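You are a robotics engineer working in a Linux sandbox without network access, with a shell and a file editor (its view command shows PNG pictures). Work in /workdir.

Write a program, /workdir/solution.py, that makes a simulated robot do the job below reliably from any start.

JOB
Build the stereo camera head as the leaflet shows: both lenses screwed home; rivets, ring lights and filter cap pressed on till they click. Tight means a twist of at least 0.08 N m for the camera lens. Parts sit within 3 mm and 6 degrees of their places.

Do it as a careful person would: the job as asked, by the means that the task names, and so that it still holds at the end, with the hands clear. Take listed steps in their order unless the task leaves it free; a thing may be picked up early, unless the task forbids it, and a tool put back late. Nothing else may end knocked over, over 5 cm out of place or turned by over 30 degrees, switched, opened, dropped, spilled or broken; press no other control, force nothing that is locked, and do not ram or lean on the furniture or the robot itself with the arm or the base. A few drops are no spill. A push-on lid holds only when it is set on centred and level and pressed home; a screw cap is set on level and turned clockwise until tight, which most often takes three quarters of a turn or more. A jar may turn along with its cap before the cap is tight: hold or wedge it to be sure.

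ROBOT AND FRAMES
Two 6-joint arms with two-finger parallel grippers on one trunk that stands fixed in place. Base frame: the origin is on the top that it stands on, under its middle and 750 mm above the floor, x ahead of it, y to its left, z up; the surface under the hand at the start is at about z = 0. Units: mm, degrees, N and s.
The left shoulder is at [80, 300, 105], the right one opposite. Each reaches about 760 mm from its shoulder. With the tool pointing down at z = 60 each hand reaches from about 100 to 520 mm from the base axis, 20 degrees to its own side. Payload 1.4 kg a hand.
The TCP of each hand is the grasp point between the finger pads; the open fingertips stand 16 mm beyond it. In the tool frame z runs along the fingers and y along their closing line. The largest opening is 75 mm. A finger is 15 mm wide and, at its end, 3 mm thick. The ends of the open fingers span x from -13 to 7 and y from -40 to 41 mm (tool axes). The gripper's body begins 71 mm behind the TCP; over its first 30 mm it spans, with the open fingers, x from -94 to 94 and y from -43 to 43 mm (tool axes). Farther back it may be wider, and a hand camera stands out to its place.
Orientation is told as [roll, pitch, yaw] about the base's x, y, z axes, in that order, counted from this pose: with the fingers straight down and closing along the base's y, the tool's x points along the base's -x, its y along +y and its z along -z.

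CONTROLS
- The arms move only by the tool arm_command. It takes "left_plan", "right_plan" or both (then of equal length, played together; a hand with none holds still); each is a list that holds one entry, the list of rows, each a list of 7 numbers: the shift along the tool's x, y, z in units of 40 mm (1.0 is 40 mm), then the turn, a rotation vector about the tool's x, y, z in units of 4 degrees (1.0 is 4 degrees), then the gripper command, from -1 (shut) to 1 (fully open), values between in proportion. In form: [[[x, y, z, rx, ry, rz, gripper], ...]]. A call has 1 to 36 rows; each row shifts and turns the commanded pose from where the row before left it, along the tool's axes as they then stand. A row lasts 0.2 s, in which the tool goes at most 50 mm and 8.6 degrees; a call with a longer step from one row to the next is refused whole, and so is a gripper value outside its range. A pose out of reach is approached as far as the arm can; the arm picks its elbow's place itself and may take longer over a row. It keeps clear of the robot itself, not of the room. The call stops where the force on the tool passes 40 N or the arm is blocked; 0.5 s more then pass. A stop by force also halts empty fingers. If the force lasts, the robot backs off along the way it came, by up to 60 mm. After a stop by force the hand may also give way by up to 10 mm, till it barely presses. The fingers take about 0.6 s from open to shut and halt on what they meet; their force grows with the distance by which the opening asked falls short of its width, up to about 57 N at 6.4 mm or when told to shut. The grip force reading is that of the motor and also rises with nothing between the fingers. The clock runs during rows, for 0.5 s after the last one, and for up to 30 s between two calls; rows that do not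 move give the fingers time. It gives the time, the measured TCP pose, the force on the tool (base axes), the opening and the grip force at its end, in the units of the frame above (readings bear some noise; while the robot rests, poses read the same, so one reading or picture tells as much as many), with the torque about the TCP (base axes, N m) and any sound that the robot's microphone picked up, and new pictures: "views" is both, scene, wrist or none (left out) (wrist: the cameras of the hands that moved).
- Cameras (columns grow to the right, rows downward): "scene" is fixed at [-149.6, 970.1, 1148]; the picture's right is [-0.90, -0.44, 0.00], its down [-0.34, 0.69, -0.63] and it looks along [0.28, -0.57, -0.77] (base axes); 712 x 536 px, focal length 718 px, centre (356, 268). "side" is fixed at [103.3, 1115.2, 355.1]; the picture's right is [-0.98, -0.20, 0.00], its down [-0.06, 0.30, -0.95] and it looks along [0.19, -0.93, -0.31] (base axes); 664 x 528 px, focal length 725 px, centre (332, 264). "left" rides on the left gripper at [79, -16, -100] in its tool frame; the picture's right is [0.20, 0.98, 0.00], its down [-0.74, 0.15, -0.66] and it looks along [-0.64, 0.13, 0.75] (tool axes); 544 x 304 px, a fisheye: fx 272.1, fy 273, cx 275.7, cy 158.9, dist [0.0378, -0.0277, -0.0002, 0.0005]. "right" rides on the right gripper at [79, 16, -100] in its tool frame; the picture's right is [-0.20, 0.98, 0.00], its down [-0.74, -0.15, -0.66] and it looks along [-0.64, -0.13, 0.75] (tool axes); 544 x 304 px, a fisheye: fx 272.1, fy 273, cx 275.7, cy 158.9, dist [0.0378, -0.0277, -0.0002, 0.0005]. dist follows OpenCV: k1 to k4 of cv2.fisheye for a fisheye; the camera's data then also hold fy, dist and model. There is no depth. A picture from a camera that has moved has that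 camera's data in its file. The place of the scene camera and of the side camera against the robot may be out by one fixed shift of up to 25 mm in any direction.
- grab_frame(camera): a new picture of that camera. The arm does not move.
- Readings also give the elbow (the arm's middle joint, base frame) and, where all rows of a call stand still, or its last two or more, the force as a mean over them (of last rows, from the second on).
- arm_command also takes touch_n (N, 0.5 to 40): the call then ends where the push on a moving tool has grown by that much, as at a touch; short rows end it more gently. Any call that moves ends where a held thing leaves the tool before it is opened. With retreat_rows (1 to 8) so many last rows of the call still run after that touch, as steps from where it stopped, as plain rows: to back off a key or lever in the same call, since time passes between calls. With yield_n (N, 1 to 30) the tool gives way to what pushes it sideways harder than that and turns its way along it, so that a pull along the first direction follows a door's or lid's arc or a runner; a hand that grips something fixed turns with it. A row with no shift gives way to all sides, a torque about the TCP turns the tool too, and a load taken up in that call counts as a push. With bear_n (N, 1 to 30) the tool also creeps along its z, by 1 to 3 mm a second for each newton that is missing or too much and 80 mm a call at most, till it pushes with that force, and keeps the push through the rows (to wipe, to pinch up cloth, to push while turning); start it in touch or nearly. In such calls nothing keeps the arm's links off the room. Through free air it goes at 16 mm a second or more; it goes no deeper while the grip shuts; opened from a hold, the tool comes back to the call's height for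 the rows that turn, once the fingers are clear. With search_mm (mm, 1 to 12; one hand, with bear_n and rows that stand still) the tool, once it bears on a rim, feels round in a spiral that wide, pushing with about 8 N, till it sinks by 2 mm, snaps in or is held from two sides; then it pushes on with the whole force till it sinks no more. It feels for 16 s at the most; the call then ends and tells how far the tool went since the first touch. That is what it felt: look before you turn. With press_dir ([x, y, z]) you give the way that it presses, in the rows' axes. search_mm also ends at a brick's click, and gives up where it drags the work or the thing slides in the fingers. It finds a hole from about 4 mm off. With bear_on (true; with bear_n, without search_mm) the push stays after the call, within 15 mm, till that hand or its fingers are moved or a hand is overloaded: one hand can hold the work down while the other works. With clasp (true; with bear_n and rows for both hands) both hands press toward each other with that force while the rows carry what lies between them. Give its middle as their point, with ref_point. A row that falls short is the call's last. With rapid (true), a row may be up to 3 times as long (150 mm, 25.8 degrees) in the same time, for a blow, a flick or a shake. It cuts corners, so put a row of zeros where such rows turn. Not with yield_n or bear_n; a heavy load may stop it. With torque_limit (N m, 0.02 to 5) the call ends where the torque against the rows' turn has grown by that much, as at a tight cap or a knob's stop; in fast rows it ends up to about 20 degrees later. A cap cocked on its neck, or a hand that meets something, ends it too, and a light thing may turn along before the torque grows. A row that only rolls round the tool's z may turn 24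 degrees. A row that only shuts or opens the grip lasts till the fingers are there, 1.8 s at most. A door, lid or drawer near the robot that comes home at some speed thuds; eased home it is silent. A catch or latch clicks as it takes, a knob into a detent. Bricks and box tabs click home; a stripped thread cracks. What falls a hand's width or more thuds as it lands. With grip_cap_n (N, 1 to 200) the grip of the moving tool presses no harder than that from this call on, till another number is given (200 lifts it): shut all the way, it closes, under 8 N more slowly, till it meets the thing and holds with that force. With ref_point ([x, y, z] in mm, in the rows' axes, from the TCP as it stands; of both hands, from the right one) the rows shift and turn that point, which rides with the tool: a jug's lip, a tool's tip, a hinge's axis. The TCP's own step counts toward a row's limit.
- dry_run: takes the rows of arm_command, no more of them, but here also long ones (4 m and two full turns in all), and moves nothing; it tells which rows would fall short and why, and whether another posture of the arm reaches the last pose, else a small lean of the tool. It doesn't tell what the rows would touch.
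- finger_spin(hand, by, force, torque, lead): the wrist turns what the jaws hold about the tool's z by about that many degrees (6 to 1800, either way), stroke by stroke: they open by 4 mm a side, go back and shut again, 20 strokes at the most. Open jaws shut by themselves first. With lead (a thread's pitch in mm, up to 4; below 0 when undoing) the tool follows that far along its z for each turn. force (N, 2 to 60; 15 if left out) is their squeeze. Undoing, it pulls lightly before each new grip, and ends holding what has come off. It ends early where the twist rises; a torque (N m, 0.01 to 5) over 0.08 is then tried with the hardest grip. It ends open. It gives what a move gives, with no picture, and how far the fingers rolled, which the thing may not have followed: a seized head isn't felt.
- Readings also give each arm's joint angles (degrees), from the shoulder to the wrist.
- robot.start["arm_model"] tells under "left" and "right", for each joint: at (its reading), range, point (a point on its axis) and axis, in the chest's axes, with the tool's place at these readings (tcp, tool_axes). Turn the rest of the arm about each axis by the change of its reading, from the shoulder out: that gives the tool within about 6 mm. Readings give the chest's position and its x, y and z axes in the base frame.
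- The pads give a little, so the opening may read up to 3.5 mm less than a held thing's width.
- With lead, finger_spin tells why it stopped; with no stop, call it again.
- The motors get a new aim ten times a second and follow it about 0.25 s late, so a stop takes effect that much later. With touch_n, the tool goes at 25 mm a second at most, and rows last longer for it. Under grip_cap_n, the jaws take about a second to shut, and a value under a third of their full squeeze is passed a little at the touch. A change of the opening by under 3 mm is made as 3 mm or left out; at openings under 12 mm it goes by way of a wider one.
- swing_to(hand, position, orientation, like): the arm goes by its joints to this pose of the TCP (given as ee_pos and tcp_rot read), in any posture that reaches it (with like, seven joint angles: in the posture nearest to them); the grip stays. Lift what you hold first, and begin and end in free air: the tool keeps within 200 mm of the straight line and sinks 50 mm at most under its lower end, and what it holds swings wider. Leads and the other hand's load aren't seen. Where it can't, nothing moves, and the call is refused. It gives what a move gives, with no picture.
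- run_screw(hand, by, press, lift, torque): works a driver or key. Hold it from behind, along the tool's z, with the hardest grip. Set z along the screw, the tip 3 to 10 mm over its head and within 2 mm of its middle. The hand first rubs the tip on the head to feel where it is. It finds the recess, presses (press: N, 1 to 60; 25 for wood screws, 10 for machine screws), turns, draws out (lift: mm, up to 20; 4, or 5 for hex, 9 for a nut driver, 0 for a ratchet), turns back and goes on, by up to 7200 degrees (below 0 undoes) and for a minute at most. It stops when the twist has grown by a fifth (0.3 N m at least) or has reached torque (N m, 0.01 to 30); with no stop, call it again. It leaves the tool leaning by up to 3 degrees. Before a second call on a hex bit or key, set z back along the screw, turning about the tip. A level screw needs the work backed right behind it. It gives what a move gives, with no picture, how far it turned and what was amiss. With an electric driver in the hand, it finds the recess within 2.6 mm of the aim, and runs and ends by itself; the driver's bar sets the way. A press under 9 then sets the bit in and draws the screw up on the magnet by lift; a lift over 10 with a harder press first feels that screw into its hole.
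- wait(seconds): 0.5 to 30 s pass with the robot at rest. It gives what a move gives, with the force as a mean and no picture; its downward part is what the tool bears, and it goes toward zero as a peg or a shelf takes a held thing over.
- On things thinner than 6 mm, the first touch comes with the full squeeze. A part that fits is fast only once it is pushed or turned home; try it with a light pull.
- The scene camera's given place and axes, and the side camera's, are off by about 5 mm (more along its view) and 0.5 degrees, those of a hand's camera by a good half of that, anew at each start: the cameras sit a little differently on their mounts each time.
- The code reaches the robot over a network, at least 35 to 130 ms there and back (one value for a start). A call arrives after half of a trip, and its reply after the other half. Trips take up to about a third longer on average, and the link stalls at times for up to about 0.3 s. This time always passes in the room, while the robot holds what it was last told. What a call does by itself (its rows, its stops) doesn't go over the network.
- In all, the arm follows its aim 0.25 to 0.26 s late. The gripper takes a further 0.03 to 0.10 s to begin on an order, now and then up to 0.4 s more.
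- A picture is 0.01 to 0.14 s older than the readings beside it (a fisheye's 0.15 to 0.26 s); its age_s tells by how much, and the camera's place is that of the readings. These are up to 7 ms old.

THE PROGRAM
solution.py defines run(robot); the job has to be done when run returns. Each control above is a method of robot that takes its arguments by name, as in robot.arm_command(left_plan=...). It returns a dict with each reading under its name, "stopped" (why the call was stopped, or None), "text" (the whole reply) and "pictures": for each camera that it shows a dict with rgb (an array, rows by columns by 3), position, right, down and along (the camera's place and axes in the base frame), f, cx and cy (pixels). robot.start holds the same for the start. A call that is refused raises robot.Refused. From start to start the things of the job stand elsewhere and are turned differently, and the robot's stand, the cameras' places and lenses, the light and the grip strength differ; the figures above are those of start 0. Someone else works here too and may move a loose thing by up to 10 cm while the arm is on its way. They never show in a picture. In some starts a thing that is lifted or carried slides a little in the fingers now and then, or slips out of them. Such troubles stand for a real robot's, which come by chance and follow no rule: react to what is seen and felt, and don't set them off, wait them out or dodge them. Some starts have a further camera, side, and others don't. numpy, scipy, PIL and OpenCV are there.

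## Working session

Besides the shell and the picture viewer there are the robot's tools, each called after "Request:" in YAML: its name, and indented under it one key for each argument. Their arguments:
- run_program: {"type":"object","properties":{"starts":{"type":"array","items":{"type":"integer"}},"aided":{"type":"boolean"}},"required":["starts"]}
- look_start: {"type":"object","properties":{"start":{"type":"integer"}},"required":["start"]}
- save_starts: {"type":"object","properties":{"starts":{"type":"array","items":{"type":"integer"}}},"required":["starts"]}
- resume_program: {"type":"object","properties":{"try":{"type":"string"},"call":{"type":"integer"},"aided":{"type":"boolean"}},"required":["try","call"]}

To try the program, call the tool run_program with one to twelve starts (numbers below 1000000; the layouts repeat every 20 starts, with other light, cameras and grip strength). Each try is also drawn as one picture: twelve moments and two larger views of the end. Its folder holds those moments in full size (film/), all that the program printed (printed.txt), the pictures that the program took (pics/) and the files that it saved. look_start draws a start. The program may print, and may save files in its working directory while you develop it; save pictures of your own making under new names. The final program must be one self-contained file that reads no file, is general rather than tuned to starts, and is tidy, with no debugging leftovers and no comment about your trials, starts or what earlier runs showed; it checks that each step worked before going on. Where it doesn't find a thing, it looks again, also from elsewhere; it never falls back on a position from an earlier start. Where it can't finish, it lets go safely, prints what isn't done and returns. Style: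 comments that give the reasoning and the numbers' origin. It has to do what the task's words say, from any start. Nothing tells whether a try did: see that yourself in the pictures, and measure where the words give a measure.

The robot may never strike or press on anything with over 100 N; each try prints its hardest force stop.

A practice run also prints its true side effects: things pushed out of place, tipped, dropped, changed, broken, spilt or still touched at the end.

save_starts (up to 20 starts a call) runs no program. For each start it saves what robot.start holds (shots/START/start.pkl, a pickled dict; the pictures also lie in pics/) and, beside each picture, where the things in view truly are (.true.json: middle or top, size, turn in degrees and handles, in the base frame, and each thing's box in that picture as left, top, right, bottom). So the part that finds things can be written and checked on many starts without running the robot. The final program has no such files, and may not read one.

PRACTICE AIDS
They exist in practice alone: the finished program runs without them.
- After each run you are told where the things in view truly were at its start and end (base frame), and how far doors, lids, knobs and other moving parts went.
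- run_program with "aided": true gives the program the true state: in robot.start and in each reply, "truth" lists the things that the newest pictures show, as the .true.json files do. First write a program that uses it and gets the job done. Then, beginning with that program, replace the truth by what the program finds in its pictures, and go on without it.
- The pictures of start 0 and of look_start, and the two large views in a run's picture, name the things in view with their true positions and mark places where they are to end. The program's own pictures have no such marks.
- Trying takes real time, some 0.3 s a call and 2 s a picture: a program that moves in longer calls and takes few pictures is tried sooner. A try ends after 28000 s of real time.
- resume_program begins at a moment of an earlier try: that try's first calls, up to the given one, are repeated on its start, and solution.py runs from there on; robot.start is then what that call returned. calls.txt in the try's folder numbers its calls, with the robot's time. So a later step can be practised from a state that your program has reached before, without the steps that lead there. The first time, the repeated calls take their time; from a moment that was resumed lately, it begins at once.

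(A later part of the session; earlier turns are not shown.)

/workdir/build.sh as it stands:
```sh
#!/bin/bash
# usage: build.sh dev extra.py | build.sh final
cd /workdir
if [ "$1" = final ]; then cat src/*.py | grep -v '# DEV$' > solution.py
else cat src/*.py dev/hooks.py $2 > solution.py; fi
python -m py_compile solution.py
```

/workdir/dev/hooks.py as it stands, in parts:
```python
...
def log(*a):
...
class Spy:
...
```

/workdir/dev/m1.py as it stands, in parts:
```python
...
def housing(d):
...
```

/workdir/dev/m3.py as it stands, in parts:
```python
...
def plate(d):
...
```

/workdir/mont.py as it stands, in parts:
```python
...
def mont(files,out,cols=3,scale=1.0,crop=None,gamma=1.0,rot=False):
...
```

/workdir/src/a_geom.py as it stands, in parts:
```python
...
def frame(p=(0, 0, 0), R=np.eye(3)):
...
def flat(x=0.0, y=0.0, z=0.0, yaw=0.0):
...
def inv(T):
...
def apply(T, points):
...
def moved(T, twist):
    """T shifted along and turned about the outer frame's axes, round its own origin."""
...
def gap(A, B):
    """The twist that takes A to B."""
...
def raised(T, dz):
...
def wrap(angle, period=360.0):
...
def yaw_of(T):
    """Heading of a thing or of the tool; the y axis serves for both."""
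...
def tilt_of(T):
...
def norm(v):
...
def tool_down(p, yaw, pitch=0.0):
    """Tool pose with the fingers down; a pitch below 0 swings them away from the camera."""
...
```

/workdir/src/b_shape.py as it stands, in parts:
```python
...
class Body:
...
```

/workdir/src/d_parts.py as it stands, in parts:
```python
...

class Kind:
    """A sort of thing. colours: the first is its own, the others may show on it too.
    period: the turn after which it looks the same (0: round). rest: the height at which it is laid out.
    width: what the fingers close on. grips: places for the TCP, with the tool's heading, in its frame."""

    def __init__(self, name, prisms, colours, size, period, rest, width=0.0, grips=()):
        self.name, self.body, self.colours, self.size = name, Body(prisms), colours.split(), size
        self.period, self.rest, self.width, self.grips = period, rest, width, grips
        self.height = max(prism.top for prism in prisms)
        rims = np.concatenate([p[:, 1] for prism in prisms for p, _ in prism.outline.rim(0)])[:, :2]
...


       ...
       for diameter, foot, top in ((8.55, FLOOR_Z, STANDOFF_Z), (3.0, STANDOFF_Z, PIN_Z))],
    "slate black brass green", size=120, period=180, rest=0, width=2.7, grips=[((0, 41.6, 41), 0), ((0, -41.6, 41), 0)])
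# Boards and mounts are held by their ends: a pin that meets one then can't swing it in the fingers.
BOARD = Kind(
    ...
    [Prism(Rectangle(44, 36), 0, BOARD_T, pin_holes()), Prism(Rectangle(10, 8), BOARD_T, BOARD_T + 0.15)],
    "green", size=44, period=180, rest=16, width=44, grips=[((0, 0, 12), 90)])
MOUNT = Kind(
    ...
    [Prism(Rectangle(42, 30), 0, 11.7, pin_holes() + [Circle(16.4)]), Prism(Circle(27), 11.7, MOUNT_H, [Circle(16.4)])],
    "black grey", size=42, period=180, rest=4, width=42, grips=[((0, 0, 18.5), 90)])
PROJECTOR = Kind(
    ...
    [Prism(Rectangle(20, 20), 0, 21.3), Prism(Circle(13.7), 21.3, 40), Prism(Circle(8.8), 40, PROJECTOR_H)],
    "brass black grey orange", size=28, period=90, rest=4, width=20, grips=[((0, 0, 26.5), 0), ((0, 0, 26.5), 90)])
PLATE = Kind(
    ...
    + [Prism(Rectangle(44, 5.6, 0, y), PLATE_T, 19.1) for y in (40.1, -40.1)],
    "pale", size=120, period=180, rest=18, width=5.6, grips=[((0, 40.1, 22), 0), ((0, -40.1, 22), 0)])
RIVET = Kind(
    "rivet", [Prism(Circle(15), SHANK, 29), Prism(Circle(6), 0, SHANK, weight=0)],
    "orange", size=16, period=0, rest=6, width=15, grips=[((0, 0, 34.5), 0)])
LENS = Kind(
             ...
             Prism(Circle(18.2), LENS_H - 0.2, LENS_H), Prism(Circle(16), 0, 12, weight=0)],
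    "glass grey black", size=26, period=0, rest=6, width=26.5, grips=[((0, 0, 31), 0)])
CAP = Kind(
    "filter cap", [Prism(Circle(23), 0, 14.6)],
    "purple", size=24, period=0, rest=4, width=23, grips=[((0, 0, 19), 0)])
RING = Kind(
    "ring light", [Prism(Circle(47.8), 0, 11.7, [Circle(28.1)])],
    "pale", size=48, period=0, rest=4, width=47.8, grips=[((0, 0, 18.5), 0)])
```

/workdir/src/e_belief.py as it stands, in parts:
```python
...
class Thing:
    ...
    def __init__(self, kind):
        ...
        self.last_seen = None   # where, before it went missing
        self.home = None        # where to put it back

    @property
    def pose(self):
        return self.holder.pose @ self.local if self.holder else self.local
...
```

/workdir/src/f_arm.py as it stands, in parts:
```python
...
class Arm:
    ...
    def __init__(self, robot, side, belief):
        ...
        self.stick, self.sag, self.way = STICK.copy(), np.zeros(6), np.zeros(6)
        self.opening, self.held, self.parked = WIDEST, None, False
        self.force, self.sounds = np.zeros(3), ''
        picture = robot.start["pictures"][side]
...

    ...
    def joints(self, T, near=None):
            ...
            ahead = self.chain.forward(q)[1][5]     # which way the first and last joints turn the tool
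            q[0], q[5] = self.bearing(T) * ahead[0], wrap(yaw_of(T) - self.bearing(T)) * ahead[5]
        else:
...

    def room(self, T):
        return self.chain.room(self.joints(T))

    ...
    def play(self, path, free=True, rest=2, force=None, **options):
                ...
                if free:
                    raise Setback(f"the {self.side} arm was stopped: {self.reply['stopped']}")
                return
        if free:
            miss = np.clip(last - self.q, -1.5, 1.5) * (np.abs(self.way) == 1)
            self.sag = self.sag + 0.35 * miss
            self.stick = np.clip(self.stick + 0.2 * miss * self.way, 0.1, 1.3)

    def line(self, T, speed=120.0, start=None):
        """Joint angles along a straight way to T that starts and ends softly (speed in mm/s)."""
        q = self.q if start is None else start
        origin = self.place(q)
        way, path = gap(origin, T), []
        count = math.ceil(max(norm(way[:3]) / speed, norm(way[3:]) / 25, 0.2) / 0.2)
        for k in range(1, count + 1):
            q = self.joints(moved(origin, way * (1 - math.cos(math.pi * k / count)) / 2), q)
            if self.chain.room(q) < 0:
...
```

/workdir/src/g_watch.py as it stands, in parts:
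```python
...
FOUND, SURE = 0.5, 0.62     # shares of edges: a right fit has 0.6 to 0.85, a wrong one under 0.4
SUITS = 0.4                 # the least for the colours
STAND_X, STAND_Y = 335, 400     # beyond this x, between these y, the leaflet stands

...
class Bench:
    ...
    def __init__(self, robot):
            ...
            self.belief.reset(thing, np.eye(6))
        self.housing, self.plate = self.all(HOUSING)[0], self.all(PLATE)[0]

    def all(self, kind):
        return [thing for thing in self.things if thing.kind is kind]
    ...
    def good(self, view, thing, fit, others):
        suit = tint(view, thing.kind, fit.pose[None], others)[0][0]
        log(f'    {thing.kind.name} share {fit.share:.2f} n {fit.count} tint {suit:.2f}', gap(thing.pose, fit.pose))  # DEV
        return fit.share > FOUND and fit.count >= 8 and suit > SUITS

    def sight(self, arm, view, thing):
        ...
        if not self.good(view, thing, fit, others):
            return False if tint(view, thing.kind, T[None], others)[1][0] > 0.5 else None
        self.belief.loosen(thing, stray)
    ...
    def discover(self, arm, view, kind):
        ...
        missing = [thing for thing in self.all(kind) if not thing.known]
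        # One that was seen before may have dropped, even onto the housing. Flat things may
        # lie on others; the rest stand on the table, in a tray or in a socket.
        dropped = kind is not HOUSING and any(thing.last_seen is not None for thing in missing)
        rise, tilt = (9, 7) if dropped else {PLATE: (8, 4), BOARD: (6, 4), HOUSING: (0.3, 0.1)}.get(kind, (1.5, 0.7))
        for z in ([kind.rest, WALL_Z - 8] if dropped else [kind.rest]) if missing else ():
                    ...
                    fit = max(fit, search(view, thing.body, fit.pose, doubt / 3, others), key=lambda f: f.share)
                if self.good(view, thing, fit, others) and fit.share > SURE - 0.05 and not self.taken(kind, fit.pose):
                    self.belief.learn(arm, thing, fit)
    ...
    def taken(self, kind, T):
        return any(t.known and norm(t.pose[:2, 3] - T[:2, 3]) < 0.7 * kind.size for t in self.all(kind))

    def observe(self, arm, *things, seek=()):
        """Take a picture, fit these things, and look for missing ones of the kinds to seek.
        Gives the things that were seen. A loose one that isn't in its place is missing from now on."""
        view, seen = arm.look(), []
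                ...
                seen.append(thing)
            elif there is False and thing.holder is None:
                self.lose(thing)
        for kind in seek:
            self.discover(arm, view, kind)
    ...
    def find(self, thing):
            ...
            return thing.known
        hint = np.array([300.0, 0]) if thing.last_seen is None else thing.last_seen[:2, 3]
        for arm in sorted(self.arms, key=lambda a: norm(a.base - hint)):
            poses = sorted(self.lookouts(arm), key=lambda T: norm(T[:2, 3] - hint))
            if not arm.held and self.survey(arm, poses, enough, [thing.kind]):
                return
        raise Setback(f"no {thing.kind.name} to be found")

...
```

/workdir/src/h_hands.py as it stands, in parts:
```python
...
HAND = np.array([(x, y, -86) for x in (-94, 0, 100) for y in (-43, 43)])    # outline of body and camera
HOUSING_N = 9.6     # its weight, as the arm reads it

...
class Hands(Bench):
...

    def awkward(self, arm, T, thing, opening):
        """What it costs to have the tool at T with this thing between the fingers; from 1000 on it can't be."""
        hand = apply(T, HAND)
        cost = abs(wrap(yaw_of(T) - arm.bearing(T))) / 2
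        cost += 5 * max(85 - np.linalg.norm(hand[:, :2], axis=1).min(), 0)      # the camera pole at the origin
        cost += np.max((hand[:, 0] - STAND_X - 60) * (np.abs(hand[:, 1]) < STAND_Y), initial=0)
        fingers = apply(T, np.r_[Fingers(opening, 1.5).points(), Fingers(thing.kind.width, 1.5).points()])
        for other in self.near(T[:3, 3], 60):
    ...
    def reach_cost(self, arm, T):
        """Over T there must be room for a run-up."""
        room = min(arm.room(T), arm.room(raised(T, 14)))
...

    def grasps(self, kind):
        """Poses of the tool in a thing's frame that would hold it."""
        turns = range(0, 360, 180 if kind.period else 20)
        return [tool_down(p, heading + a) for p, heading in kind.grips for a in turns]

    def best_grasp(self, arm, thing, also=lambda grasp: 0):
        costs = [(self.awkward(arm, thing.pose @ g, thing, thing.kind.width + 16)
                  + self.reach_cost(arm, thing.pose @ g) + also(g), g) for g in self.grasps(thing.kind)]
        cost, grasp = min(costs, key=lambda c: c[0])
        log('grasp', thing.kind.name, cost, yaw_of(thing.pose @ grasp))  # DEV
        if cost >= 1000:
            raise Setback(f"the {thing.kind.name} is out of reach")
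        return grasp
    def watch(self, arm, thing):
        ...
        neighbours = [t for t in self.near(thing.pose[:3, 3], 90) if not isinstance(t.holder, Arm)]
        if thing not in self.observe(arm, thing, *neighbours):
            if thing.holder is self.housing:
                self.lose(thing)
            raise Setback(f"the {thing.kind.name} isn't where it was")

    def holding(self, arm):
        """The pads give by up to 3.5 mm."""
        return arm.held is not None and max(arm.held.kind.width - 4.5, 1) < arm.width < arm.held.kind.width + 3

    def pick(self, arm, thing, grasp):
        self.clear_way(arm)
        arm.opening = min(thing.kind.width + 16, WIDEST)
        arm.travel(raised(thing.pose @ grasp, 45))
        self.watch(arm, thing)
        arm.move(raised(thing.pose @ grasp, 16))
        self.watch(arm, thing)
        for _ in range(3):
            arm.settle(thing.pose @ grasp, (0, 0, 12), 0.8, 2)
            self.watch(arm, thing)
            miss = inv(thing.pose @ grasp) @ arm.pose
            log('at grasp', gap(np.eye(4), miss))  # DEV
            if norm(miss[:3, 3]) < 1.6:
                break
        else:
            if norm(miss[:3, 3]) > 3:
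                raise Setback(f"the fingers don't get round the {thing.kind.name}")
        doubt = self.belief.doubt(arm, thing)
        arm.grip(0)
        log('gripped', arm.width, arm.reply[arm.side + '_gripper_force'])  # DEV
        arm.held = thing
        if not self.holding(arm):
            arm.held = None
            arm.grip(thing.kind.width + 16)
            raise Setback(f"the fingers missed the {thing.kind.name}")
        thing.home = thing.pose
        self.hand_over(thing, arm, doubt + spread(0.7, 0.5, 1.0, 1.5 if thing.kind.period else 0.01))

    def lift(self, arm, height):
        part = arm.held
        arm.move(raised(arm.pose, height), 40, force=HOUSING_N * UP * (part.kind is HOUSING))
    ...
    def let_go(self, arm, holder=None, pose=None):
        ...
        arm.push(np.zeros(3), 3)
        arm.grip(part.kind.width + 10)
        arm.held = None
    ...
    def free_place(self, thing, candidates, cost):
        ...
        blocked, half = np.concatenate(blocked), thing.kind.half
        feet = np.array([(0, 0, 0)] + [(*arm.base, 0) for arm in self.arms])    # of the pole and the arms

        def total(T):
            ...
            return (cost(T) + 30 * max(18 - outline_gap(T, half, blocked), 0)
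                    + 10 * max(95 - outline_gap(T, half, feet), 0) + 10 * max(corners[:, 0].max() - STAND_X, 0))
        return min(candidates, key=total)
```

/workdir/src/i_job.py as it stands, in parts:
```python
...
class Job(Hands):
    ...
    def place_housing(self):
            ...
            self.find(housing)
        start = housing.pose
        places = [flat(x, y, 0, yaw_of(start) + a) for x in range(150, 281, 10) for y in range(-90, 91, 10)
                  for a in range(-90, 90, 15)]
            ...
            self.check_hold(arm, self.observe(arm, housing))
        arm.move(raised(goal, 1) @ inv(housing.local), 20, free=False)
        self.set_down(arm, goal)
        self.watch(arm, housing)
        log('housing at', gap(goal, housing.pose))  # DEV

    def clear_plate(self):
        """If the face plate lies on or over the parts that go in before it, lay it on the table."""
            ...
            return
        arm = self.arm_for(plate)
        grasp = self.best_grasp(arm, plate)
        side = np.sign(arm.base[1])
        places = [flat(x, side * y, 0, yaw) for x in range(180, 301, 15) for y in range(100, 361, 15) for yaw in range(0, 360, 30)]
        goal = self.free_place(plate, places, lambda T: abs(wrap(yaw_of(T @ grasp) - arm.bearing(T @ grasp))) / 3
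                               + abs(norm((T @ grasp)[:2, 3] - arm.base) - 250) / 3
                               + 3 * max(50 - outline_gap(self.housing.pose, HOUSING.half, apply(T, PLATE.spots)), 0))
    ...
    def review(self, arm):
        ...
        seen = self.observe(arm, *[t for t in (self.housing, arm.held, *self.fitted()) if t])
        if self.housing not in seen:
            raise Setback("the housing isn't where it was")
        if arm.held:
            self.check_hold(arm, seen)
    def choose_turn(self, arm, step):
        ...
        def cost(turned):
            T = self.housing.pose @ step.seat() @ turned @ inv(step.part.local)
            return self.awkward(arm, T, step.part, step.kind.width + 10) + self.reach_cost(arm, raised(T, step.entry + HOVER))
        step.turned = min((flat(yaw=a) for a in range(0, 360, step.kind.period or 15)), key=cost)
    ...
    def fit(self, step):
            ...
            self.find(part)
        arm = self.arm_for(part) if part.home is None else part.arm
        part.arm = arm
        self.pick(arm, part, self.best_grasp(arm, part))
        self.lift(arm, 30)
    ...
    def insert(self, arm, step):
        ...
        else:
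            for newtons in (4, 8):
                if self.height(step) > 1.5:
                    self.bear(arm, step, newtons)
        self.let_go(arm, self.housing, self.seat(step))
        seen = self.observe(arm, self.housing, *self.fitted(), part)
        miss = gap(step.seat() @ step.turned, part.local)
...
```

```bash
cd /workdir; python - <<'E'
def sub(p,a,b,n=1):
    s=open(p).read(); assert s.count(a)>=1,(p,a); open(p,'w').write(s.replace(a,b) if n==0 else s.replace(a,b,n))
g='src/g_watch.py'
sub(g,'''        suit = tint(view, thing.kind, fit.pose[None], others)[0][0]
        log(f'    {thing.kind.name} share {fit.share:.2f} n {fit.count} tint {suit:.2f}', gap(thing.pose, fit.pose))  # DEV
        return fit.share > FOUND and fit.count >= 8 and suit > SUITS
''','''        """Whether to believe a fit. More is asked of a new find than of a thing that was expected."""
        suit, apart, _ = (measure[0] for measure in tint(view, thing.kind, fit.pose[None], others))
        log(f'    {thing.kind.name} share {fit.share:.2f} n {fit.count} tint {suit:.2f} {apart:.2f}', gap(thing.pose, fit.pose))  # DEV
        if thing.known:
            return fit.share > FOUND and fit.count >= 8 and suit > 0.2
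        return fit.share > SURE - 0.05 and fit.count >= 12 + thing.kind.size / 4 and suit * apart > 0.4
''')
sub(g,'''SUITS = 0.4                 # the least for the colours
''','')
sub(g,'''T[None], others)[1][0] > 0.5''','''T[None], others)[2][0] > 0.5''')
sub(g,'''if self.good(view, thing, fit, others) and fit.share > SURE - 0.05 and not self.taken(kind, fit.pose):''','''if self.good(view, thing, fit, others) and not self.taken(kind, fit.pose):''')
sub(g,'''        return any(t.known and norm(t.pose[:2, 3] - T[:2, 3]) < 0.7 * kind.size for t in self.all(kind))
''','''        """Whether another of its kind is there already, or the robot's own feet, which are black too."""
        return (any(t.known and norm(t.pose[:2, 3] - T[:2, 3]) < 0.7 * kind.size for t in self.all(kind))
                or np.linalg.norm(self.feet[:, :2] - T[:2, 3], axis=1).min() < 90)
''')
sub(g,'''        self.housing, self.plate = self.all(HOUSING)[0], self.all(PLATE)[0]
''','''        self.housing, self.plate = self.all(HOUSING)[0], self.all(PLATE)[0]
        self.feet = np.array([(0, 0, 0)] + [(*arm.base, 0) for arm in self.arms])   # of the pole and the arms
''')
sub(g,'''        dropped = kind is not HOUSING and any(thing.last_seen is not None for thing in missing)
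''','''        dropped = kind is not HOUSING and any(thing.home is not None for thing in missing)
''')
sub(g,'''        # One that was seen before may have dropped''','''        # One that was handled may have dropped''')
sub(g,'''        Gives the things that were seen. A loose one that isn't in its place is missing from now on."""''','''        Gives the things that were seen."""''')
sub(g,'''            elif there is False and thing.holder is None:
                self.lose(thing)
''','''            elif there is False and thing.holder is None and thing.kind in seek:
                self.lose(thing)
''')
sub(g,'''        hint = np.array([300.0, 0]) if thing.last_seen is None else thing.last_seen[:2, 3]
        for arm in sorted(self.arms, key=lambda a: norm(a.base - hint)):
            poses = sorted(self.lookouts(arm), key=lambda T: norm(T[:2, 3] - hint))
            if not arm.held and self.survey(arm, poses, enough, [thing.kind]):
                return
''','''        places = [thing.last_seen] + [t.pose if t.home is None else t.home for t in self.all(thing.kind) if t.known]
        hint = next((T[:2, 3] for T in places if T is not None), np.array([300.0, 0]))
        for arm in sorted(self.arms, key=lambda a: norm(a.base - hint)):
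            poses = sorted(self.lookouts(arm), key=lambda T: norm(T[:2, 3] - hint))
            if not arm.held and self.survey(arm, poses, enough, [thing.kind]):
                return
''')
h='src/h_hands.py'
sub(h,'''        if thing not in self.observe(arm, thing, *neighbours):
            if thing.holder is self.housing:
                self.lose(thing)
            raise''','''        if thing not in self.observe(arm, thing, *neighbours):
            self.lose(thing)
            raise''')
sub(h,'''        feet = np.array([(0, 0, 0)] + [(*arm.base, 0) for arm in self.arms])    # of the pole and the arms
''','')
sub(h,'''10 * max(95 - outline_gap(T, half, feet), 0)''','''10 * max(118 - outline_gap(T, half, self.feet), 0)''')
j='src/i_job.py'
sub(j,'''        if self.housing not in seen:
            raise''','''        if self.housing not in seen:
            self.lose(self.housing)
            raise''')
sub(j,'''        self.set_down(arm, goal)
        self.watch(arm, plate)
''','''        self.set_down(arm, goal)
        self.watch(arm, plate)
        self.survey(arm, sorted(self.lookouts(arm), key=lambda T: norm(T[:2, 3] - start[:2, 3]))[:4],
                    lambda: all(t.known for t in under), [BOARD, MOUNT, PROJECTOR])
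''')
sub(j,'''        arm = self.arm_for(plate)
        grasp = self.best_grasp(arm, plate)
''','''        arm, start = self.arm_for(plate), plate.pose
        grasp = self.best_grasp(arm, plate)
''')
f='src/f_arm.py'
sub(f,'''                    raise Setback(f"the {self.side} arm was stopped: {self.reply['stopped']}")
                return
        if free:
''','''                    raise Setback(f"the {self.side} arm was stopped: {self.reply['stopped']}")
                return
        if free and np.abs(last - self.q).max() > 3:
            self.forget_aim()
            raise Setback(f"the {self.side} arm fell short")
        if free:
''')
E
cat > dev/x3.py <<'E'
def run(robot):
    robot=Spy(robot); job=Job(robot)
    try:
        job.prepare(); job.steps=job.steps[:10]; job.assemble()
    except Exception: log(traceback.format_exc())
E
./build.sh dev dev/x3.py
```

```text
(no output)
```

Request:
run_program:
  starts: [4,7]
  aided: true

```text
start 4: the program ran to its end; ended at 70 s after 40 calls; force stops 0; side effects: none; picture: runs/013_start4/film.png
truly, at the start (base frame, mm): camera housing middle [261.0, 246.0, 21.0], turned 173.0 degrees; dot projector middle [235.0, 589.0, 25.0], turned -87.0 degrees; face plate middle [390.0, 528.0, 28.0], turned -87.0 degrees; sensor board middle [298.0, 569.0, 18.0], turned -87.0 degrees; lens mount middle [238.0, 525.0, 17.0], turned -87.0 degrees; sensor board middle [302.0, 479.0, 18.0], turned -87.0 degrees; lens mount middle [241.0, 460.0, 17.0], turned -87.0 degrees; push rivet middle [261.0, -116.0, 21.0], turned -90.0 degrees; push rivet middle [261.0, -166.0, 21.0], turned -90.0 degrees; push rivet middle [262.0, -216.0, 21.0], turned -90.0 degrees; push rivet middle [262.0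, -266.0, 21.0], turned -90.0 degrees; camera lens middle [343.0, -131.0, 22.0], turned -90.0 degrees; camera lens middle [343.0, -197.0, 22.0], turned -90.0 degrees; ring light middle [409.0, -142.0, 10.0], turned -90.0 degrees; ring light middle [410.0, -238.0, 10.0], turned -90.0 degrees; filter cap middle [344.0, -259.0, 12.0], turned -90.0 degrees
truly, at the end (base frame, mm): camera housing middle [261.0, 246.0, 21.0], turned 173.0 degrees; dot projector middle [235.0, 589.0, 25.0], turned -87.0 degrees; face plate middle [390.0, 528.0, 28.0], turned -87.0 degrees; sensor board middle [298.0, 569.0, 18.0], turned -87.0 degrees; lens mount middle [238.0, 525.0, 17.0], turned -87.0 degrees; sensor board middle [302.0, 479.0, 18.0], turned -87.0 degrees; lens mount middle [241.0, 460.0, 17.0], turned -87.0 degrees; push rivet middle [261.0, -116.0, 21.0], turned -90.0 degrees; push rivet middle [261.0, -166.0, 21.0], turned -90.0 degrees; push rivet middle [262.0, -216.0, 21.0], turned -90.0 degrees; push rivet middle [262.0, -266.0, 21.0], turned -90.0 degrees; camera lens middle [343.0, -131.0, 22.0], turned -90.0 degrees; camera lens middle [343.0, -197.0, 22.0], turned -90.0 degrees; ring light middle [409.0, -142.0, 10.0], turned -90.0 degrees; ring light middle [410.0, -238.0, 10.0], turned -90.0 degrees; filter cap middle [344.0, -259.0, 12.0], turned -90.0 degrees

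start 7: the program ran to its end; ended at 221 s after 132 calls; force stops 0; side effects: none; picture: runs/013_start7/film.png
truly, at the start (base frame, mm): camera housing middle [223.0, 98.0, 21.0], turned 91.0 degrees; dot projector middle [234.0, 572.0, 25.0], turned -90.0 degrees; face plate middle [310.0, 406.0, 24.0], turned 89.0 degrees; sensor board middle [296.0, 549.0, 18.0], turned -90.0 degrees; lens mount middle [234.0, 508.0, 17.0], turned -90.0 degrees; sensor board middle [295.0, 459.0, 19.0], turned -90.0 degrees; lens mount middle [233.0, 442.0, 17.0], turned -90.0 degrees; push rivet middle [265.0, -155.0, 21.0], turned -90.0 degrees; push rivet middle [265.0, -205.0, 21.0], turned -90.0 degrees; push rivet middle [265.0, -255.0, 21.0], turned -90.0 degrees; push rivet middle [265.0, -305.0, 21.0], turned -90.0 degrees; camera lens middle [347.0, -170.0, 22.0], turned -90.0 degrees; camera lens middle [347.0, -236.0, 22.0], turned -90.0 degrees; ring light middle [413.0, -182.0, 10.0], turned -90.0 degrees; ring light middle [413.0, -278.0, 10.0], turned -90.0 degrees; filter cap middle [347.0, -298.0, 12.0], turned -90.0 degrees
truly, at the end (base frame, mm): camera housing middle [178.0, -26.0, 21.0], turned 76.0 degrees; dot projector middle [234.0, 573.0, 25.0], turned -90.0 degrees; face plate middle [266.0, 204.0, 10.0], turned -90.0 degrees; sensor board middle [189.0, 22.0, 28.0], turned -103.0 degrees; lens mount middle [233.0, 509.0, 17.0], turned -90.0 degrees; sensor board middle [296.0, 437.0, 14.0], turned -90.0 degrees; lens mount middle [233.0, 443.0, 17.0], turned -90.0 degrees; push rivet middle [265.0, -155.0, 21.0], turned -90.0 degrees; push rivet middle [265.0, -205.0, 21.0], turned -90.0 degrees; push rivet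 middle [265.0, -255.0, 21.0], turned -90.0 degrees; push rivet middle [265.0, -305.0, 21.0], turned -90.0 degrees; camera lens middle [347.0, -170.0, 22.0], turned -90.0 degrees; camera lens middle [347.0, -236.0, 22.0], turned -90.0 degrees; ring light middle [413.0, -182.0, 10.0], turned -90.0 degrees; ring light middle [413.0, -278.0, 10.0], turned -90.0 degrees; filter cap middle [347.0, -298.0, 12.0], turned -90.0 degrees
```

```bash
cd /workdir; cut -c1-220 runs/013_start4/log.txt | tail -30; echo; grep -v ' share ' runs/013_start7/log.txt | cut -c1-220| tail -45
```

```text
  35    62 grasp housing 1073.52 -8.35
  35    62 SETBACK the housing is out of reach
  36    64 housing goal [170. -20.] -113.35 393.38 from [284.58 240.24] 171.65 643.61
  36    64 grasp housing 1073.52 -8.35
  36    64 SETBACK the housing is out of reach
  37    65 housing goal [170. -20.] -113.35 393.38 from [284.58 240.24] 171.65 643.61
  37    65 grasp housing 1073.52 -8.35
  37    65 SETBACK the housing is out of reach
  38    67 housing goal [170. -20.] -113.35 393.38 from [284.58 240.24] 171.65 643.61
  38    67 grasp housing 1073.52 -8.35
  38    67 SETBACK the housing is out of reach
  39    68 housing goal [170. -20.] -113.35 393.38 from [284.58 240.24] 171.65 643.61
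  39    68 grasp housing 1073.52 -8.35
  39    68 SETBACK the housing is out of reach
  40    70 Traceback (most recent call last):
  File "solution.py", line 1685, in run
    job.prepare(); job.steps=job.steps[:10]; job.assemble()
    ~~~~~~~~~~~^^
  File "solution.py", line 1628, in prepare
    self.attempt(self.place_housing)
    ~~~~~~~~~~~~^^^^^^^^^^^^^^^^^^^^
  File "solution.py", line 1619, in attempt
    return action(*arguments)
  File "solution.py", line 1444, in place_housing
    grasp = self.best_grasp(arm, housing, lambda g: self.awkward(arm, goal @ g, housing, 12) + self.reach_cost(arm, goal @ g)
                            + 1000 * (abs(wrap(yaw_of(start @ g) - arm.bearing(start @ g)) - wrap(yaw_of(goal @ g) - arm.bearing(goal @ g))) > 180))
  File "solution.py", line 1270, in best_grasp
    raise Setback(f"the {thing.kind.name} is out of reach")
<run_path>.Setback: the housing is out of reach


  87   154 STATE over 0
  89   157 hover [-0.93 -0.47] [-0.84 -0.62  1.07  0.27 -0.14 -0.13]
  93   165 hover [ 0.22 -0.26] [ 0.47 -0.68  2.23  0.08  0.11 -0.03]
  94   167 dipped [-1.03  0.16 -3.68  0.86  0.72  0.27] [-0.12, 0.62, 0.61]
  95   169 lowered [-0.07 -0.05  8.5  -0.14  0.05  0.27] [0.68, -1.64, 10.16] [0.24, -0.1, 0.0]
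  96   169 seen    [-0.18 -0.25  8.92 -0.29  0.12  0.37]
  97   170 bear 4 [0.02 0.12 8.63 0.24 0.19 0.26] [-0.94, 0.06, 4.86]
  98   172 bear 8 [-0.16  0.13  8.42  0.22  0.09  0.16] [-0.2, -0.53, 8.87]
 102   176 PLACED sensor board True [-0.14 -0.32  0.22  0.23 -0.12  0.14]
 102   176 STATE before 1
 102   176 grasp sensor board 15.74 0.03
 109   188 at grasp [-2.87  2.65 -9.05 -0.12 -0.95 -0.46]
 112   194 at grasp [-3.08  3.28 -8.96 -0.75 -0.97  0.04]
 115   199 at grasp [-3.21  4.03 -8.77 -1.31 -0.85  0.4 ]
 115   199 SETBACK the fingers don't get round the sensor board
 116   201 grasp sensor board 15.76 0.04
 117   203 SETBACK the left arm fell short
 120   206 grasp sensor board 15.76 0.04
 121   207 SETBACK the left arm fell short
 124   210 grasp sensor board 15.76 0.04
 125   212 SETBACK the left arm fell short
 128   216 grasp sensor board 15.76 0.04
 129   218 SETBACK the left arm fell short
 132   220 Traceback (most recent call last):
  File "solution.py", line 1685, in run
    job.prepare(); job.steps=job.steps[:10]; job.assemble()
                                             ~~~~~~~~~~~~^^
  File "solution.py", line 1635, in assemble
    self.attempt(self.fit, step)
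    ~~~~~~~~~~~~^^^^^^^^^^^^^^^^
  File "solution.py", line 1619, in attempt
    return action(*arguments)
  File "solution.py", line 1570, in fit
    self.pick(arm, part, self.best_grasp(arm, part))
    ~~~~~~~~~^^^^^^^^^^^^^^^^^^^^^^^^^^^^^^^^^^^^^^^
  File "solution.py", line 1287, in pick
    arm.travel(raised(thing.pose @ grasp, 45))
    ~~~~~~~~~~^^^^^^^^^^^^^^^^^^^^^^^^^^^^^^^^
  File "solution.py", line 981, in travel
    self.play(path + self.line(self.leaning(T), start=path[-1]))
    ~~~~~~~~~^^^^^^^^^^^^^^^^^^^^^^^^^^^^^^^^^^^^^^^^^^^^^^^^^^^
  File "solution.py", line 918, in play
    raise Setback(f"the {self.side} arm fell short")
<run_path>.Setback: the left arm fell short
```

```bash
cd /workdir; sed -n '/plate goal/,/STATE over/p' runs/013_start7/log.txt | cut -c1-150 | grep -E 'board|plate|grasp|grip' | head -50; ls runs/013_start7/o/*.jpg | tr '\n' ' ' | sed 's/runs.013_start7.o.//g'; python - <<'E'
from mont import mont
import glob
f=sorted(glob.glob('runs/013_start7/o/0*.jpg'))
n=lambda x:int(x[-8:-4])
mont([x for x in f if 56<=n(x)<=75 or 104<=n(x)<=115],'tmp/a.png',4,0.42)
E
```

```text
  56    93 plate goal [255. 205.] -90.00
  59   104     face plate share 0.75 n 228 tint 0.92 0.94 [-0.37  1.37 -0.62 -0.18 -0.3   0.01]
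  61   106     face plate share 0.76 n 217 tint 0.86 0.95 [-0.72  0.01  0.   -0.15 -0.13 -0.09]
  64   111     face plate share 0.76 n 213 tint 0.80 0.93 [-0.13 -0.01  0.13 -0.3  -0.27  0.11]
  64   111 at grasp [-0.92  0.3  -0.31 -0.08 -0.64  0.3 ]
  65   112 gripped 5.50 51.90
  67   114     face plate share 0.80 n 189 tint 0.87 0.96 [ 0.38 -0.21  0.37 -0.2  -0.07 -0.21]
  70   124     face plate share 0.83 n 188 tint 0.87 0.95 [-0.05  0.02 -0.08 -0.01  0.    0.05]
  75   132     face plate share 0.80 n 225 tint 0.87 0.96 [-0.33  1.04  0.25  0.58  0.43 -0.01]
  75   132 grasp sensor board 24.11 0.62
  77   138     sensor board share 0.79 n 94 tint 0.90 0.96 [-0.75  0.87  2.99  0.29  0.51 -0.21]
  77   138     sensor board share 0.80 n 101 tint 0.89 0.96 [-0.45  0.13 -0.42  1.16 -1.09 -0.56]
  79   139     sensor board share 0.82 n 94 tint 0.85 0.96 [ 0.17 -0.55  1.39 -0.16  0.22 -0.16]
  79   139     sensor board share 0.78 n 100 tint 0.81 0.96 [-0.12  0.07 -0.46  0.24 -0.39 -0.32]
  82   144     sensor board share 0.78 n 94 tint 0.79 0.95 [-0.79 -0.63  1.2  -0.05 -0.06  0.09]
  82   144     sensor board share 0.79 n 99 tint 0.78 0.96 [-0.12 -0.1   0.51 -0.1  -0.28 -0.13]
  82   144 at grasp [ 0.34  0.34  0.17 -0.3   0.16 -0.13]
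  83   146 gripped 43.00 51.40
  85   148     sensor board share 0.77 n 70 tint 0.56 0.95 [ 0.21  0.22  0.37  0.35 -0.49  0.28]
  87   154     sensor board share 0.70 n 70 tint 0.55 0.95 [ 0.04 -0.01  0.06  0.42 -0.22  0.12]
0012.jpg 0014.jpg 0016.jpg 0018.jpg 0020.jpg 0022.jpg 0025.jpg 0027.jpg 0029.jpg 0031.jpg 0033.jpg 0035.jpg 0038.jpg 0040.jpg 0043.jpg 0046.jpg 0048.jpg 0050.jpg 0056.jpg 0059.jpg 0061.jpg 0064.jpg 0067.jpg 0070.jpg 0075.jpg 0077.jpg 0079.jpg 0082.jpg 0085.jpg 0087.jpg 0089.jpg 0093.jpg 0096.jpg 0102.jpg 0104.jpg 0106.jpg 0109.jpg 0112.jpg 0115.jpg 
```

View /workdir/tmp/a.png

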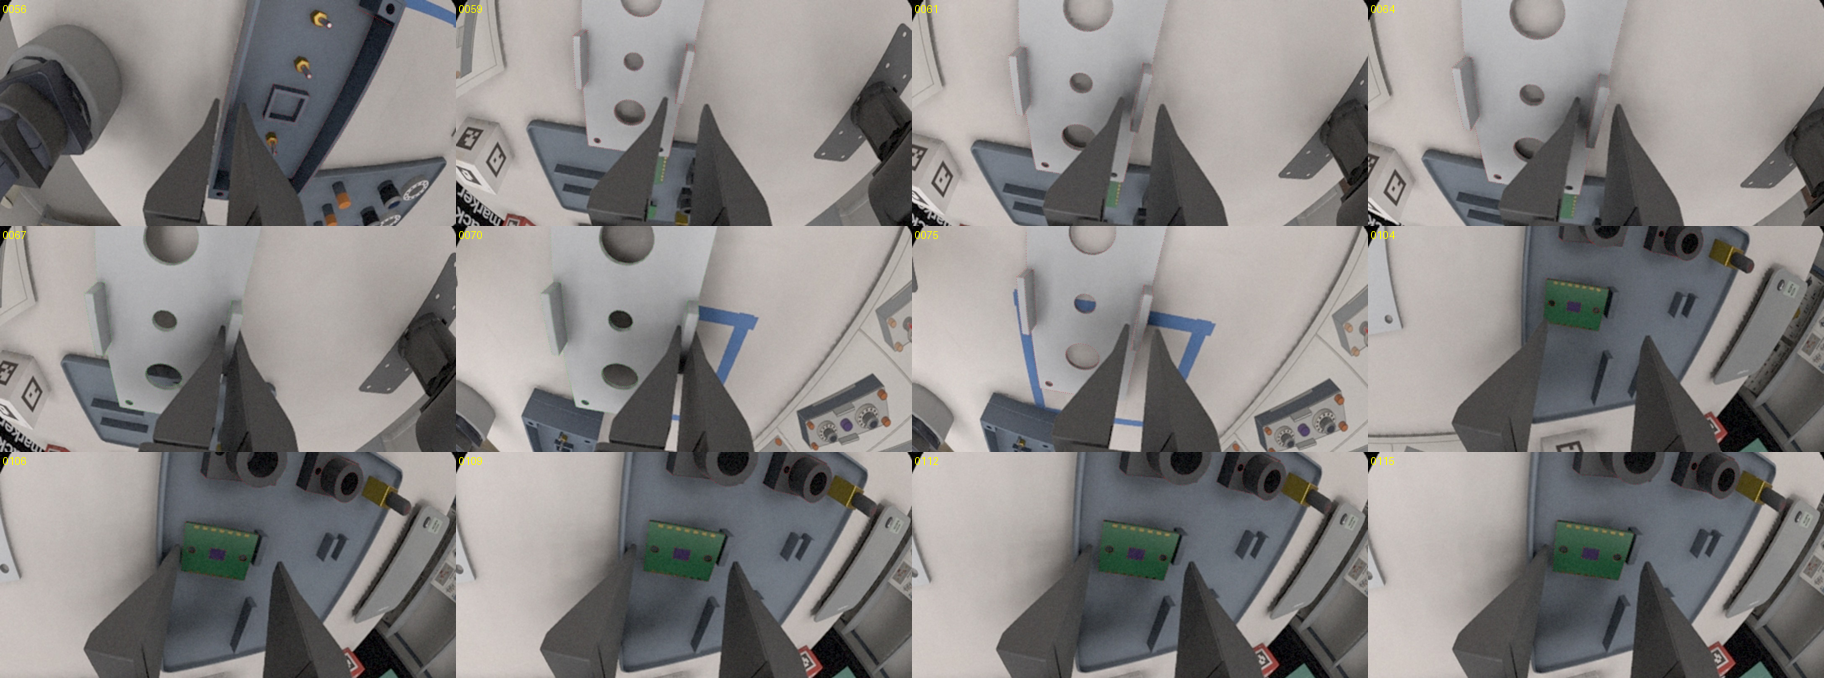

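```bash
cd /workdir; cat > dev/ed.py <<'E'
def sub(p,a,b):
    p='/workdir/src/'+[f for f in __import__('os').listdir('/workdir/src') if f.startswith(p)][0]
    s=open(p).read(); assert s.count(a)==1,(p,s.count(a),a); open(p,'w').write(s.replace(a,b))
E
python - <<'E'
exec(open('dev/ed.py').read())
sub('d_','''class Kind:
    """A sort of thing. colours: the first is its own, the others may show on it too.
    period: the turn after which it looks the same (0: round). rest: the height at which it is laid out.
    width: what the fingers close on. grips: places for the TCP, with the tool's heading, in its frame."""

    def __init__(self, name, prisms, colours, size, period, rest, width=0.0, grips=()):
        self.name, self.body, self.colours, self.size = name, Body(prisms), colours.split(), size
        self.period, self.rest, self.width, self.grips = period, rest, width, grips
''','''class Grasp:
    """The tool's pose in a part's frame, the width that the fingers close on, and a cost for second choices."""

    def __init__(self, point, heading, width, cost=0.0):
        self.pose, self.width, self.cost = tool_down(point, heading), width, cost


class Kind:
    """A sort of thing. colours: the first is its own, the others may show on it too.
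    period: the turn after which it looks the same (0: round). rest: the height at which it is laid out."""

    def __init__(self, name, prisms, colours, size, period, rest, grips):
        self.name, self.body, self.colours, self.size = name, Body(prisms), colours.split(), size
        self.period, self.rest = period, rest
        self.grasps = [Grasp(point, heading + a, *more) for point, heading, *more in grips
                       for a in range(0, 360, 180 if period else 20)]
''')
sub('d_','width=2.7, grips=[((0, 41.6, 41), 0), ((0, -41.6, 41), 0)]','grips=[((0, y, 41), 0, 2.7) for y in (41.6, -41.6)]')
sub('d_','width=44, grips=[((0, 0, 12), 90)]','grips=[((0, 0, 12), 90, 44), ((0, 0, 12), 0, 36, 120)]')
sub('d_','width=42, grips=[((0, 0, 18.5), 90)]','grips=[((0, 0, 18.5), 90, 42), ((0, 0, 18.5), 0, 30, 120)]')
sub('d_','width=20, grips=[((0, 0, 26.5), 0), ((0, 0, 26.5), 90)]','grips=[((0, 0, 26.5), a, 20) for a in (0, 90)]')
sub('d_','width=5.6, grips=[((0, 40.1, 22), 0), ((0, -40.1, 22), 0)]','grips=[((0, y, 22), 0, 5.6) for y in (40.1, -40.1)]')
sub('d_','width=15, grips=[((0, 0, 34.5), 0)]','grips=[((0, 0, 34.5), 0, 15)]')
sub('d_','width=26.5, grips=[((0, 0, 31), 0)]','grips=[((0, 0, 31), 0, 26.5)]')
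sub('d_','width=23, grips=[((0, 0, 19), 0)]','grips=[((0, 0, 19), 0, 23)]')
sub('d_','width=47.8, grips=[((0, 0, 18.5), 0)]','grips=[((0, 0, 18.5), 0, 47.8)]')
sub('d_','are held by their ends','are best held by their ends')
sub('e_','''        self.home = None        # where to put it back
''','''        self.home = None        # where to put it back
        self.arm = None         # the arm that has handled it
        self.failed = []        # grasps that didn't work
''')
sub('f_','''        self.opening, self.held, self.parked = WIDEST, None, False
''','''        self.opening, self.held, self.grasp, self.parked = WIDEST, None, None, False
''')
sub('f_','''        if free and np.abs(last - self.q).max() > 3:
            self.forget_aim()
            raise Setback(f"the {self.side} arm fell short")
        if free:
            miss = np.clip(last - self.q, -1.5, 1.5) * (np.abs(self.way) == 1)
            self.sag = self.sag + 0.35 * miss
''','''        if free and np.abs(last - self.q).max() > 4:
            self.forget_aim()
            raise Setback(f"the {self.side} arm fell short")
        if free:
            miss = np.clip(last - self.q, -1, 1) * (np.abs(self.way) == 1)
            self.sag = np.clip(self.sag + 0.35 * miss, -1, 1)
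''')
sub('f_','''        """Joint angles along a straight way to T that starts and ends softly (speed in mm/s)."""
        q = self.q if start is None else start
        origin = self.place(q)
        way, path = gap(origin, T), []
''','''        """Joint angles to T that start and end softly, and take a held part straight (speed in mm/s)."""
        q = self.q if start is None else start
        ride = self.held.local if self.held else np.eye(4)
        origin = self.place(q) @ ride
        way, path = gap(origin, T @ ride), []
''')
sub('f_','''moved(origin, way * (1 - math.cos(math.pi * k / count)) / 2), q)''','''moved(origin, way * (1 - math.cos(math.pi * k / count)) / 2) @ inv(ride), q)''')
sub('f_','''    def room(self, T):
        return self.chain''','''    def twist(self, T):
        """About how far the last joint is turned with the tool at T."""
        return wrap(yaw_of(T) - self.bearing(T))

    def room(self, T):
        return self.chain''')
sub('f_','''wrap(yaw_of(T) - self.bearing(T)) * ahead[5]''','''self.twist(T) * ahead[5]''')
sub('h_','''    def awkward(self, arm, T, thing, opening):
        """What it costs to have the tool at T with this thing between the fingers; from 1000 on it can't be."""
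        hand = apply(T, HAND)
        cost = abs(wrap(yaw_of(T) - arm.bearing(T))) / 2
''','''    def awkward(self, arm, T, thing, width):
        """What it costs to have the tool at T, its fingers round this width of the thing and then open."""
        hand = apply(T, HAND)
        cost = abs(arm.twist(T)) / 2
''')
sub('h_','''Fingers(opening, 1.5).points(), Fingers(thing.kind.width, 1.5)''','''Fingers(width + PLAY, 1.5).points(), Fingers(width, 1.5)''')
sub('h_','''HOUSING_N = 9.6 ''','''PLAY = 14.0         # how much wider than a part the fingers open
HOUSING_N = 9.6 ''')
sub('h_','''        """Over T there must be room for a run-up."""''','''        """Over T there must be room for a run-up; from 1000 on it can't be."""''')
sub('h_','''    def grasps(self, kind):
        """Poses of the tool in a thing's frame that would hold it."""
        turns = range(0, 360, 180 if kind.period else 20)
        return [tool_down(p, heading + a) for p, heading in kind.grips for a in turns]

    def best_grasp(self, arm, thing, also=lambda grasp: 0):
        costs = [(self.awkward(arm, thing.pose @ g, thing, thing.kind.width + 16)
                  + self.reach_cost(arm, thing.pose @ g) + also(g), g) for g in self.grasps(thing.kind)]
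        cost, grasp = min(costs, key=lambda c: c[0])
        log('grasp', thing.kind.name, cost, yaw_of(thing.pose @ grasp))  # DEV
        if cost >= 1000:
''','''    def grasp_cost(self, arm, thing, grasp):
        """Something unseen may be in the way of a grasp, so its like is put last once it has failed."""
        T = thing.pose @ grasp.pose
        failures = sum(norm(g.pose[:3, 3] - grasp.pose[:3, 3]) < 10 and abs(g.pose[:3, 1] @ grasp.pose[:3, 1]) > 0.8
                       for g in thing.failed)
        return grasp.cost + 200 * failures + self.awkward(arm, T, thing, grasp.width) + self.reach_cost(arm, T)

    def best_grasp(self, arm, thing, also=lambda grasp: 0):
        grasp = min(thing.kind.grasps, key=lambda g: self.grasp_cost(arm, thing, g) + also(g))
        log('grasp', thing.kind.name, self.grasp_cost(arm, thing, grasp), also(grasp), yaw_of(thing.pose @ grasp.pose), tilt_of(thing.pose))  # DEV
        if self.reach_cost(arm, thing.pose @ grasp.pose) >= 1000:
''')
sub('h_','''max(arm.held.kind.width - 4.5, 1) < arm.width < arm.held.kind.width + 3''','''max(arm.grasp.width - 4.5, 1) < arm.width < arm.grasp.width + 3''')
s=open('src/h_hands.py').read(); a=s.index('    def pick('); b=s.index('    def lift(')
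s=s[:a]+'''    def pick(self, arm, thing, grasp):
        self.clear_way(arm)
        arm.opening, arm.grasp = min(grasp.width + PLAY, WIDEST), grasp
        arm.travel(raised(thing.pose @ grasp.pose, 45))
        self.watch(arm, thing)
        arm.move(raised(thing.pose @ grasp.pose, 16))
        self.watch(arm, thing)
        thing.failed.append(grasp)
        for _ in range(3):
            arm.settle(thing.pose @ grasp.pose, (0, 0, 12), 0.8, 2)
            self.watch(arm, thing)
            miss = norm(gap(thing.pose @ grasp.pose, arm.pose)[:3])
            log('at grasp', gap(np.eye(4), inv(thing.pose @ grasp.pose) @ arm.pose))  # DEV
            if not 1.6 < miss < 6:
                break
        if miss > 3:
            raise Setback(f"the fingers don't get round the {thing.kind.name}")
        doubt = self.belief.doubt(arm, thing)
        arm.grip(0)
        log('gripped', arm.width, arm.reply[arm.side + '_gripper_force'])  # DEV
        arm.held = thing
        if not self.holding(arm):
            arm.held = None
            arm.grip(grasp.width + PLAY)
            raise Setback(f"the fingers missed the {thing.kind.name}")
        thing.failed.pop()
        thing.home, thing.arm = thing.pose, arm
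        self.hand_over(thing, arm, doubt + spread(0.7, 0.5, 1.0, 1.5 if thing.kind.period else 0.01))

'''+s[b:]
s=s.replace('arm.grip(part.kind.width + 10)','arm.grip(arm.grasp.width + 10)')
open('src/h_hands.py','w').write(s)
s=open('src/i_job.py').read(); a=s.index('        start = housing.pose\n'); b=s.index('        arm.move(raised(goal, 1)')
s=s[:a]+'''        arm, start = self.arm_for(housing), housing.pose
        costs = {g: self.grasp_cost(arm, housing, g) / 10 for g in HOUSING.grasps}

        def carry(T, grasp):    # the last joint can't go round, and stops at about 125 degrees
            a, b = start @ grasp.pose, T @ grasp.pose
            angle = wrap(yaw_of(T) - yaw_of(start))
            twist = arm.twist(a) + angle - arm.bearing(b) + arm.bearing(a)
            return costs[grasp] + 0.1 * abs(angle) + 5 * max(abs(twist) - 100, 0)

        places = [flat(x, y, 0, yaw_of(start) + a) for x in range(160, 241, 10) for y in range(-90, 91, 10)
                  for a in range(-150, 151, 15)]
        goal = self.free_place(housing, places, lambda T: self.strain(T) + min(carry(T, g) for g in costs))
        log('housing goal', goal[:2, 3], yaw_of(goal), self.strain(goal), 'from', start[:2, 3], yaw_of(start), self.strain(start))  # DEV
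        if self.strain(start) < self.strain(goal) + 15 and start[0, 3] > goal[0, 3] - 15:
            return
        self.pick(arm, housing, self.best_grasp(arm, housing, lambda g: 10 * carry(goal, g) + self.reach_cost(arm, goal @ g.pose)))
        self.lift(arm, 18)
        # It turns halfway, where it is farthest from the leaflet and the trays.
        halfway = (start[:3, 3] + goal[:3, 3]) / 2
        for T in (frame(halfway, start[:3, :3]), frame(halfway, goal[:3, :3]), goal):
            housing.home = T
            arm.move(raised(T, 18) @ inv(housing.local), 60)
            self.check_hold(arm, self.observe(arm, housing))
'''+s[b:]
open('src/i_job.py','w').write(s)
sub('i_','''lambda T: abs(wrap(yaw_of(T @ grasp) - arm.bearing(T @ grasp))) / 3
                               + abs(norm((T @ grasp)[:2, 3]''','''lambda T: abs(arm.twist(T @ grasp.pose)) / 3
                               + abs(norm((T @ grasp.pose)[:2, 3]''')
sub('i_','step.part, step.kind.width + 10)','step.part, arm.grasp.width)')
sub('i_','''        arm = self.arm_for(part) if part.home is None else part.arm
        part.arm = arm
''','''        arm = part.arm or self.arm_for(part)
''')
sub('i_','''        else:
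            for newtons in (4, 8):
                if self.height(step) > 1.5:
                    self.bear(arm, step, newtons)
''','')
E
./build.sh dev dev/x3.py
```

```text
(no output)
```

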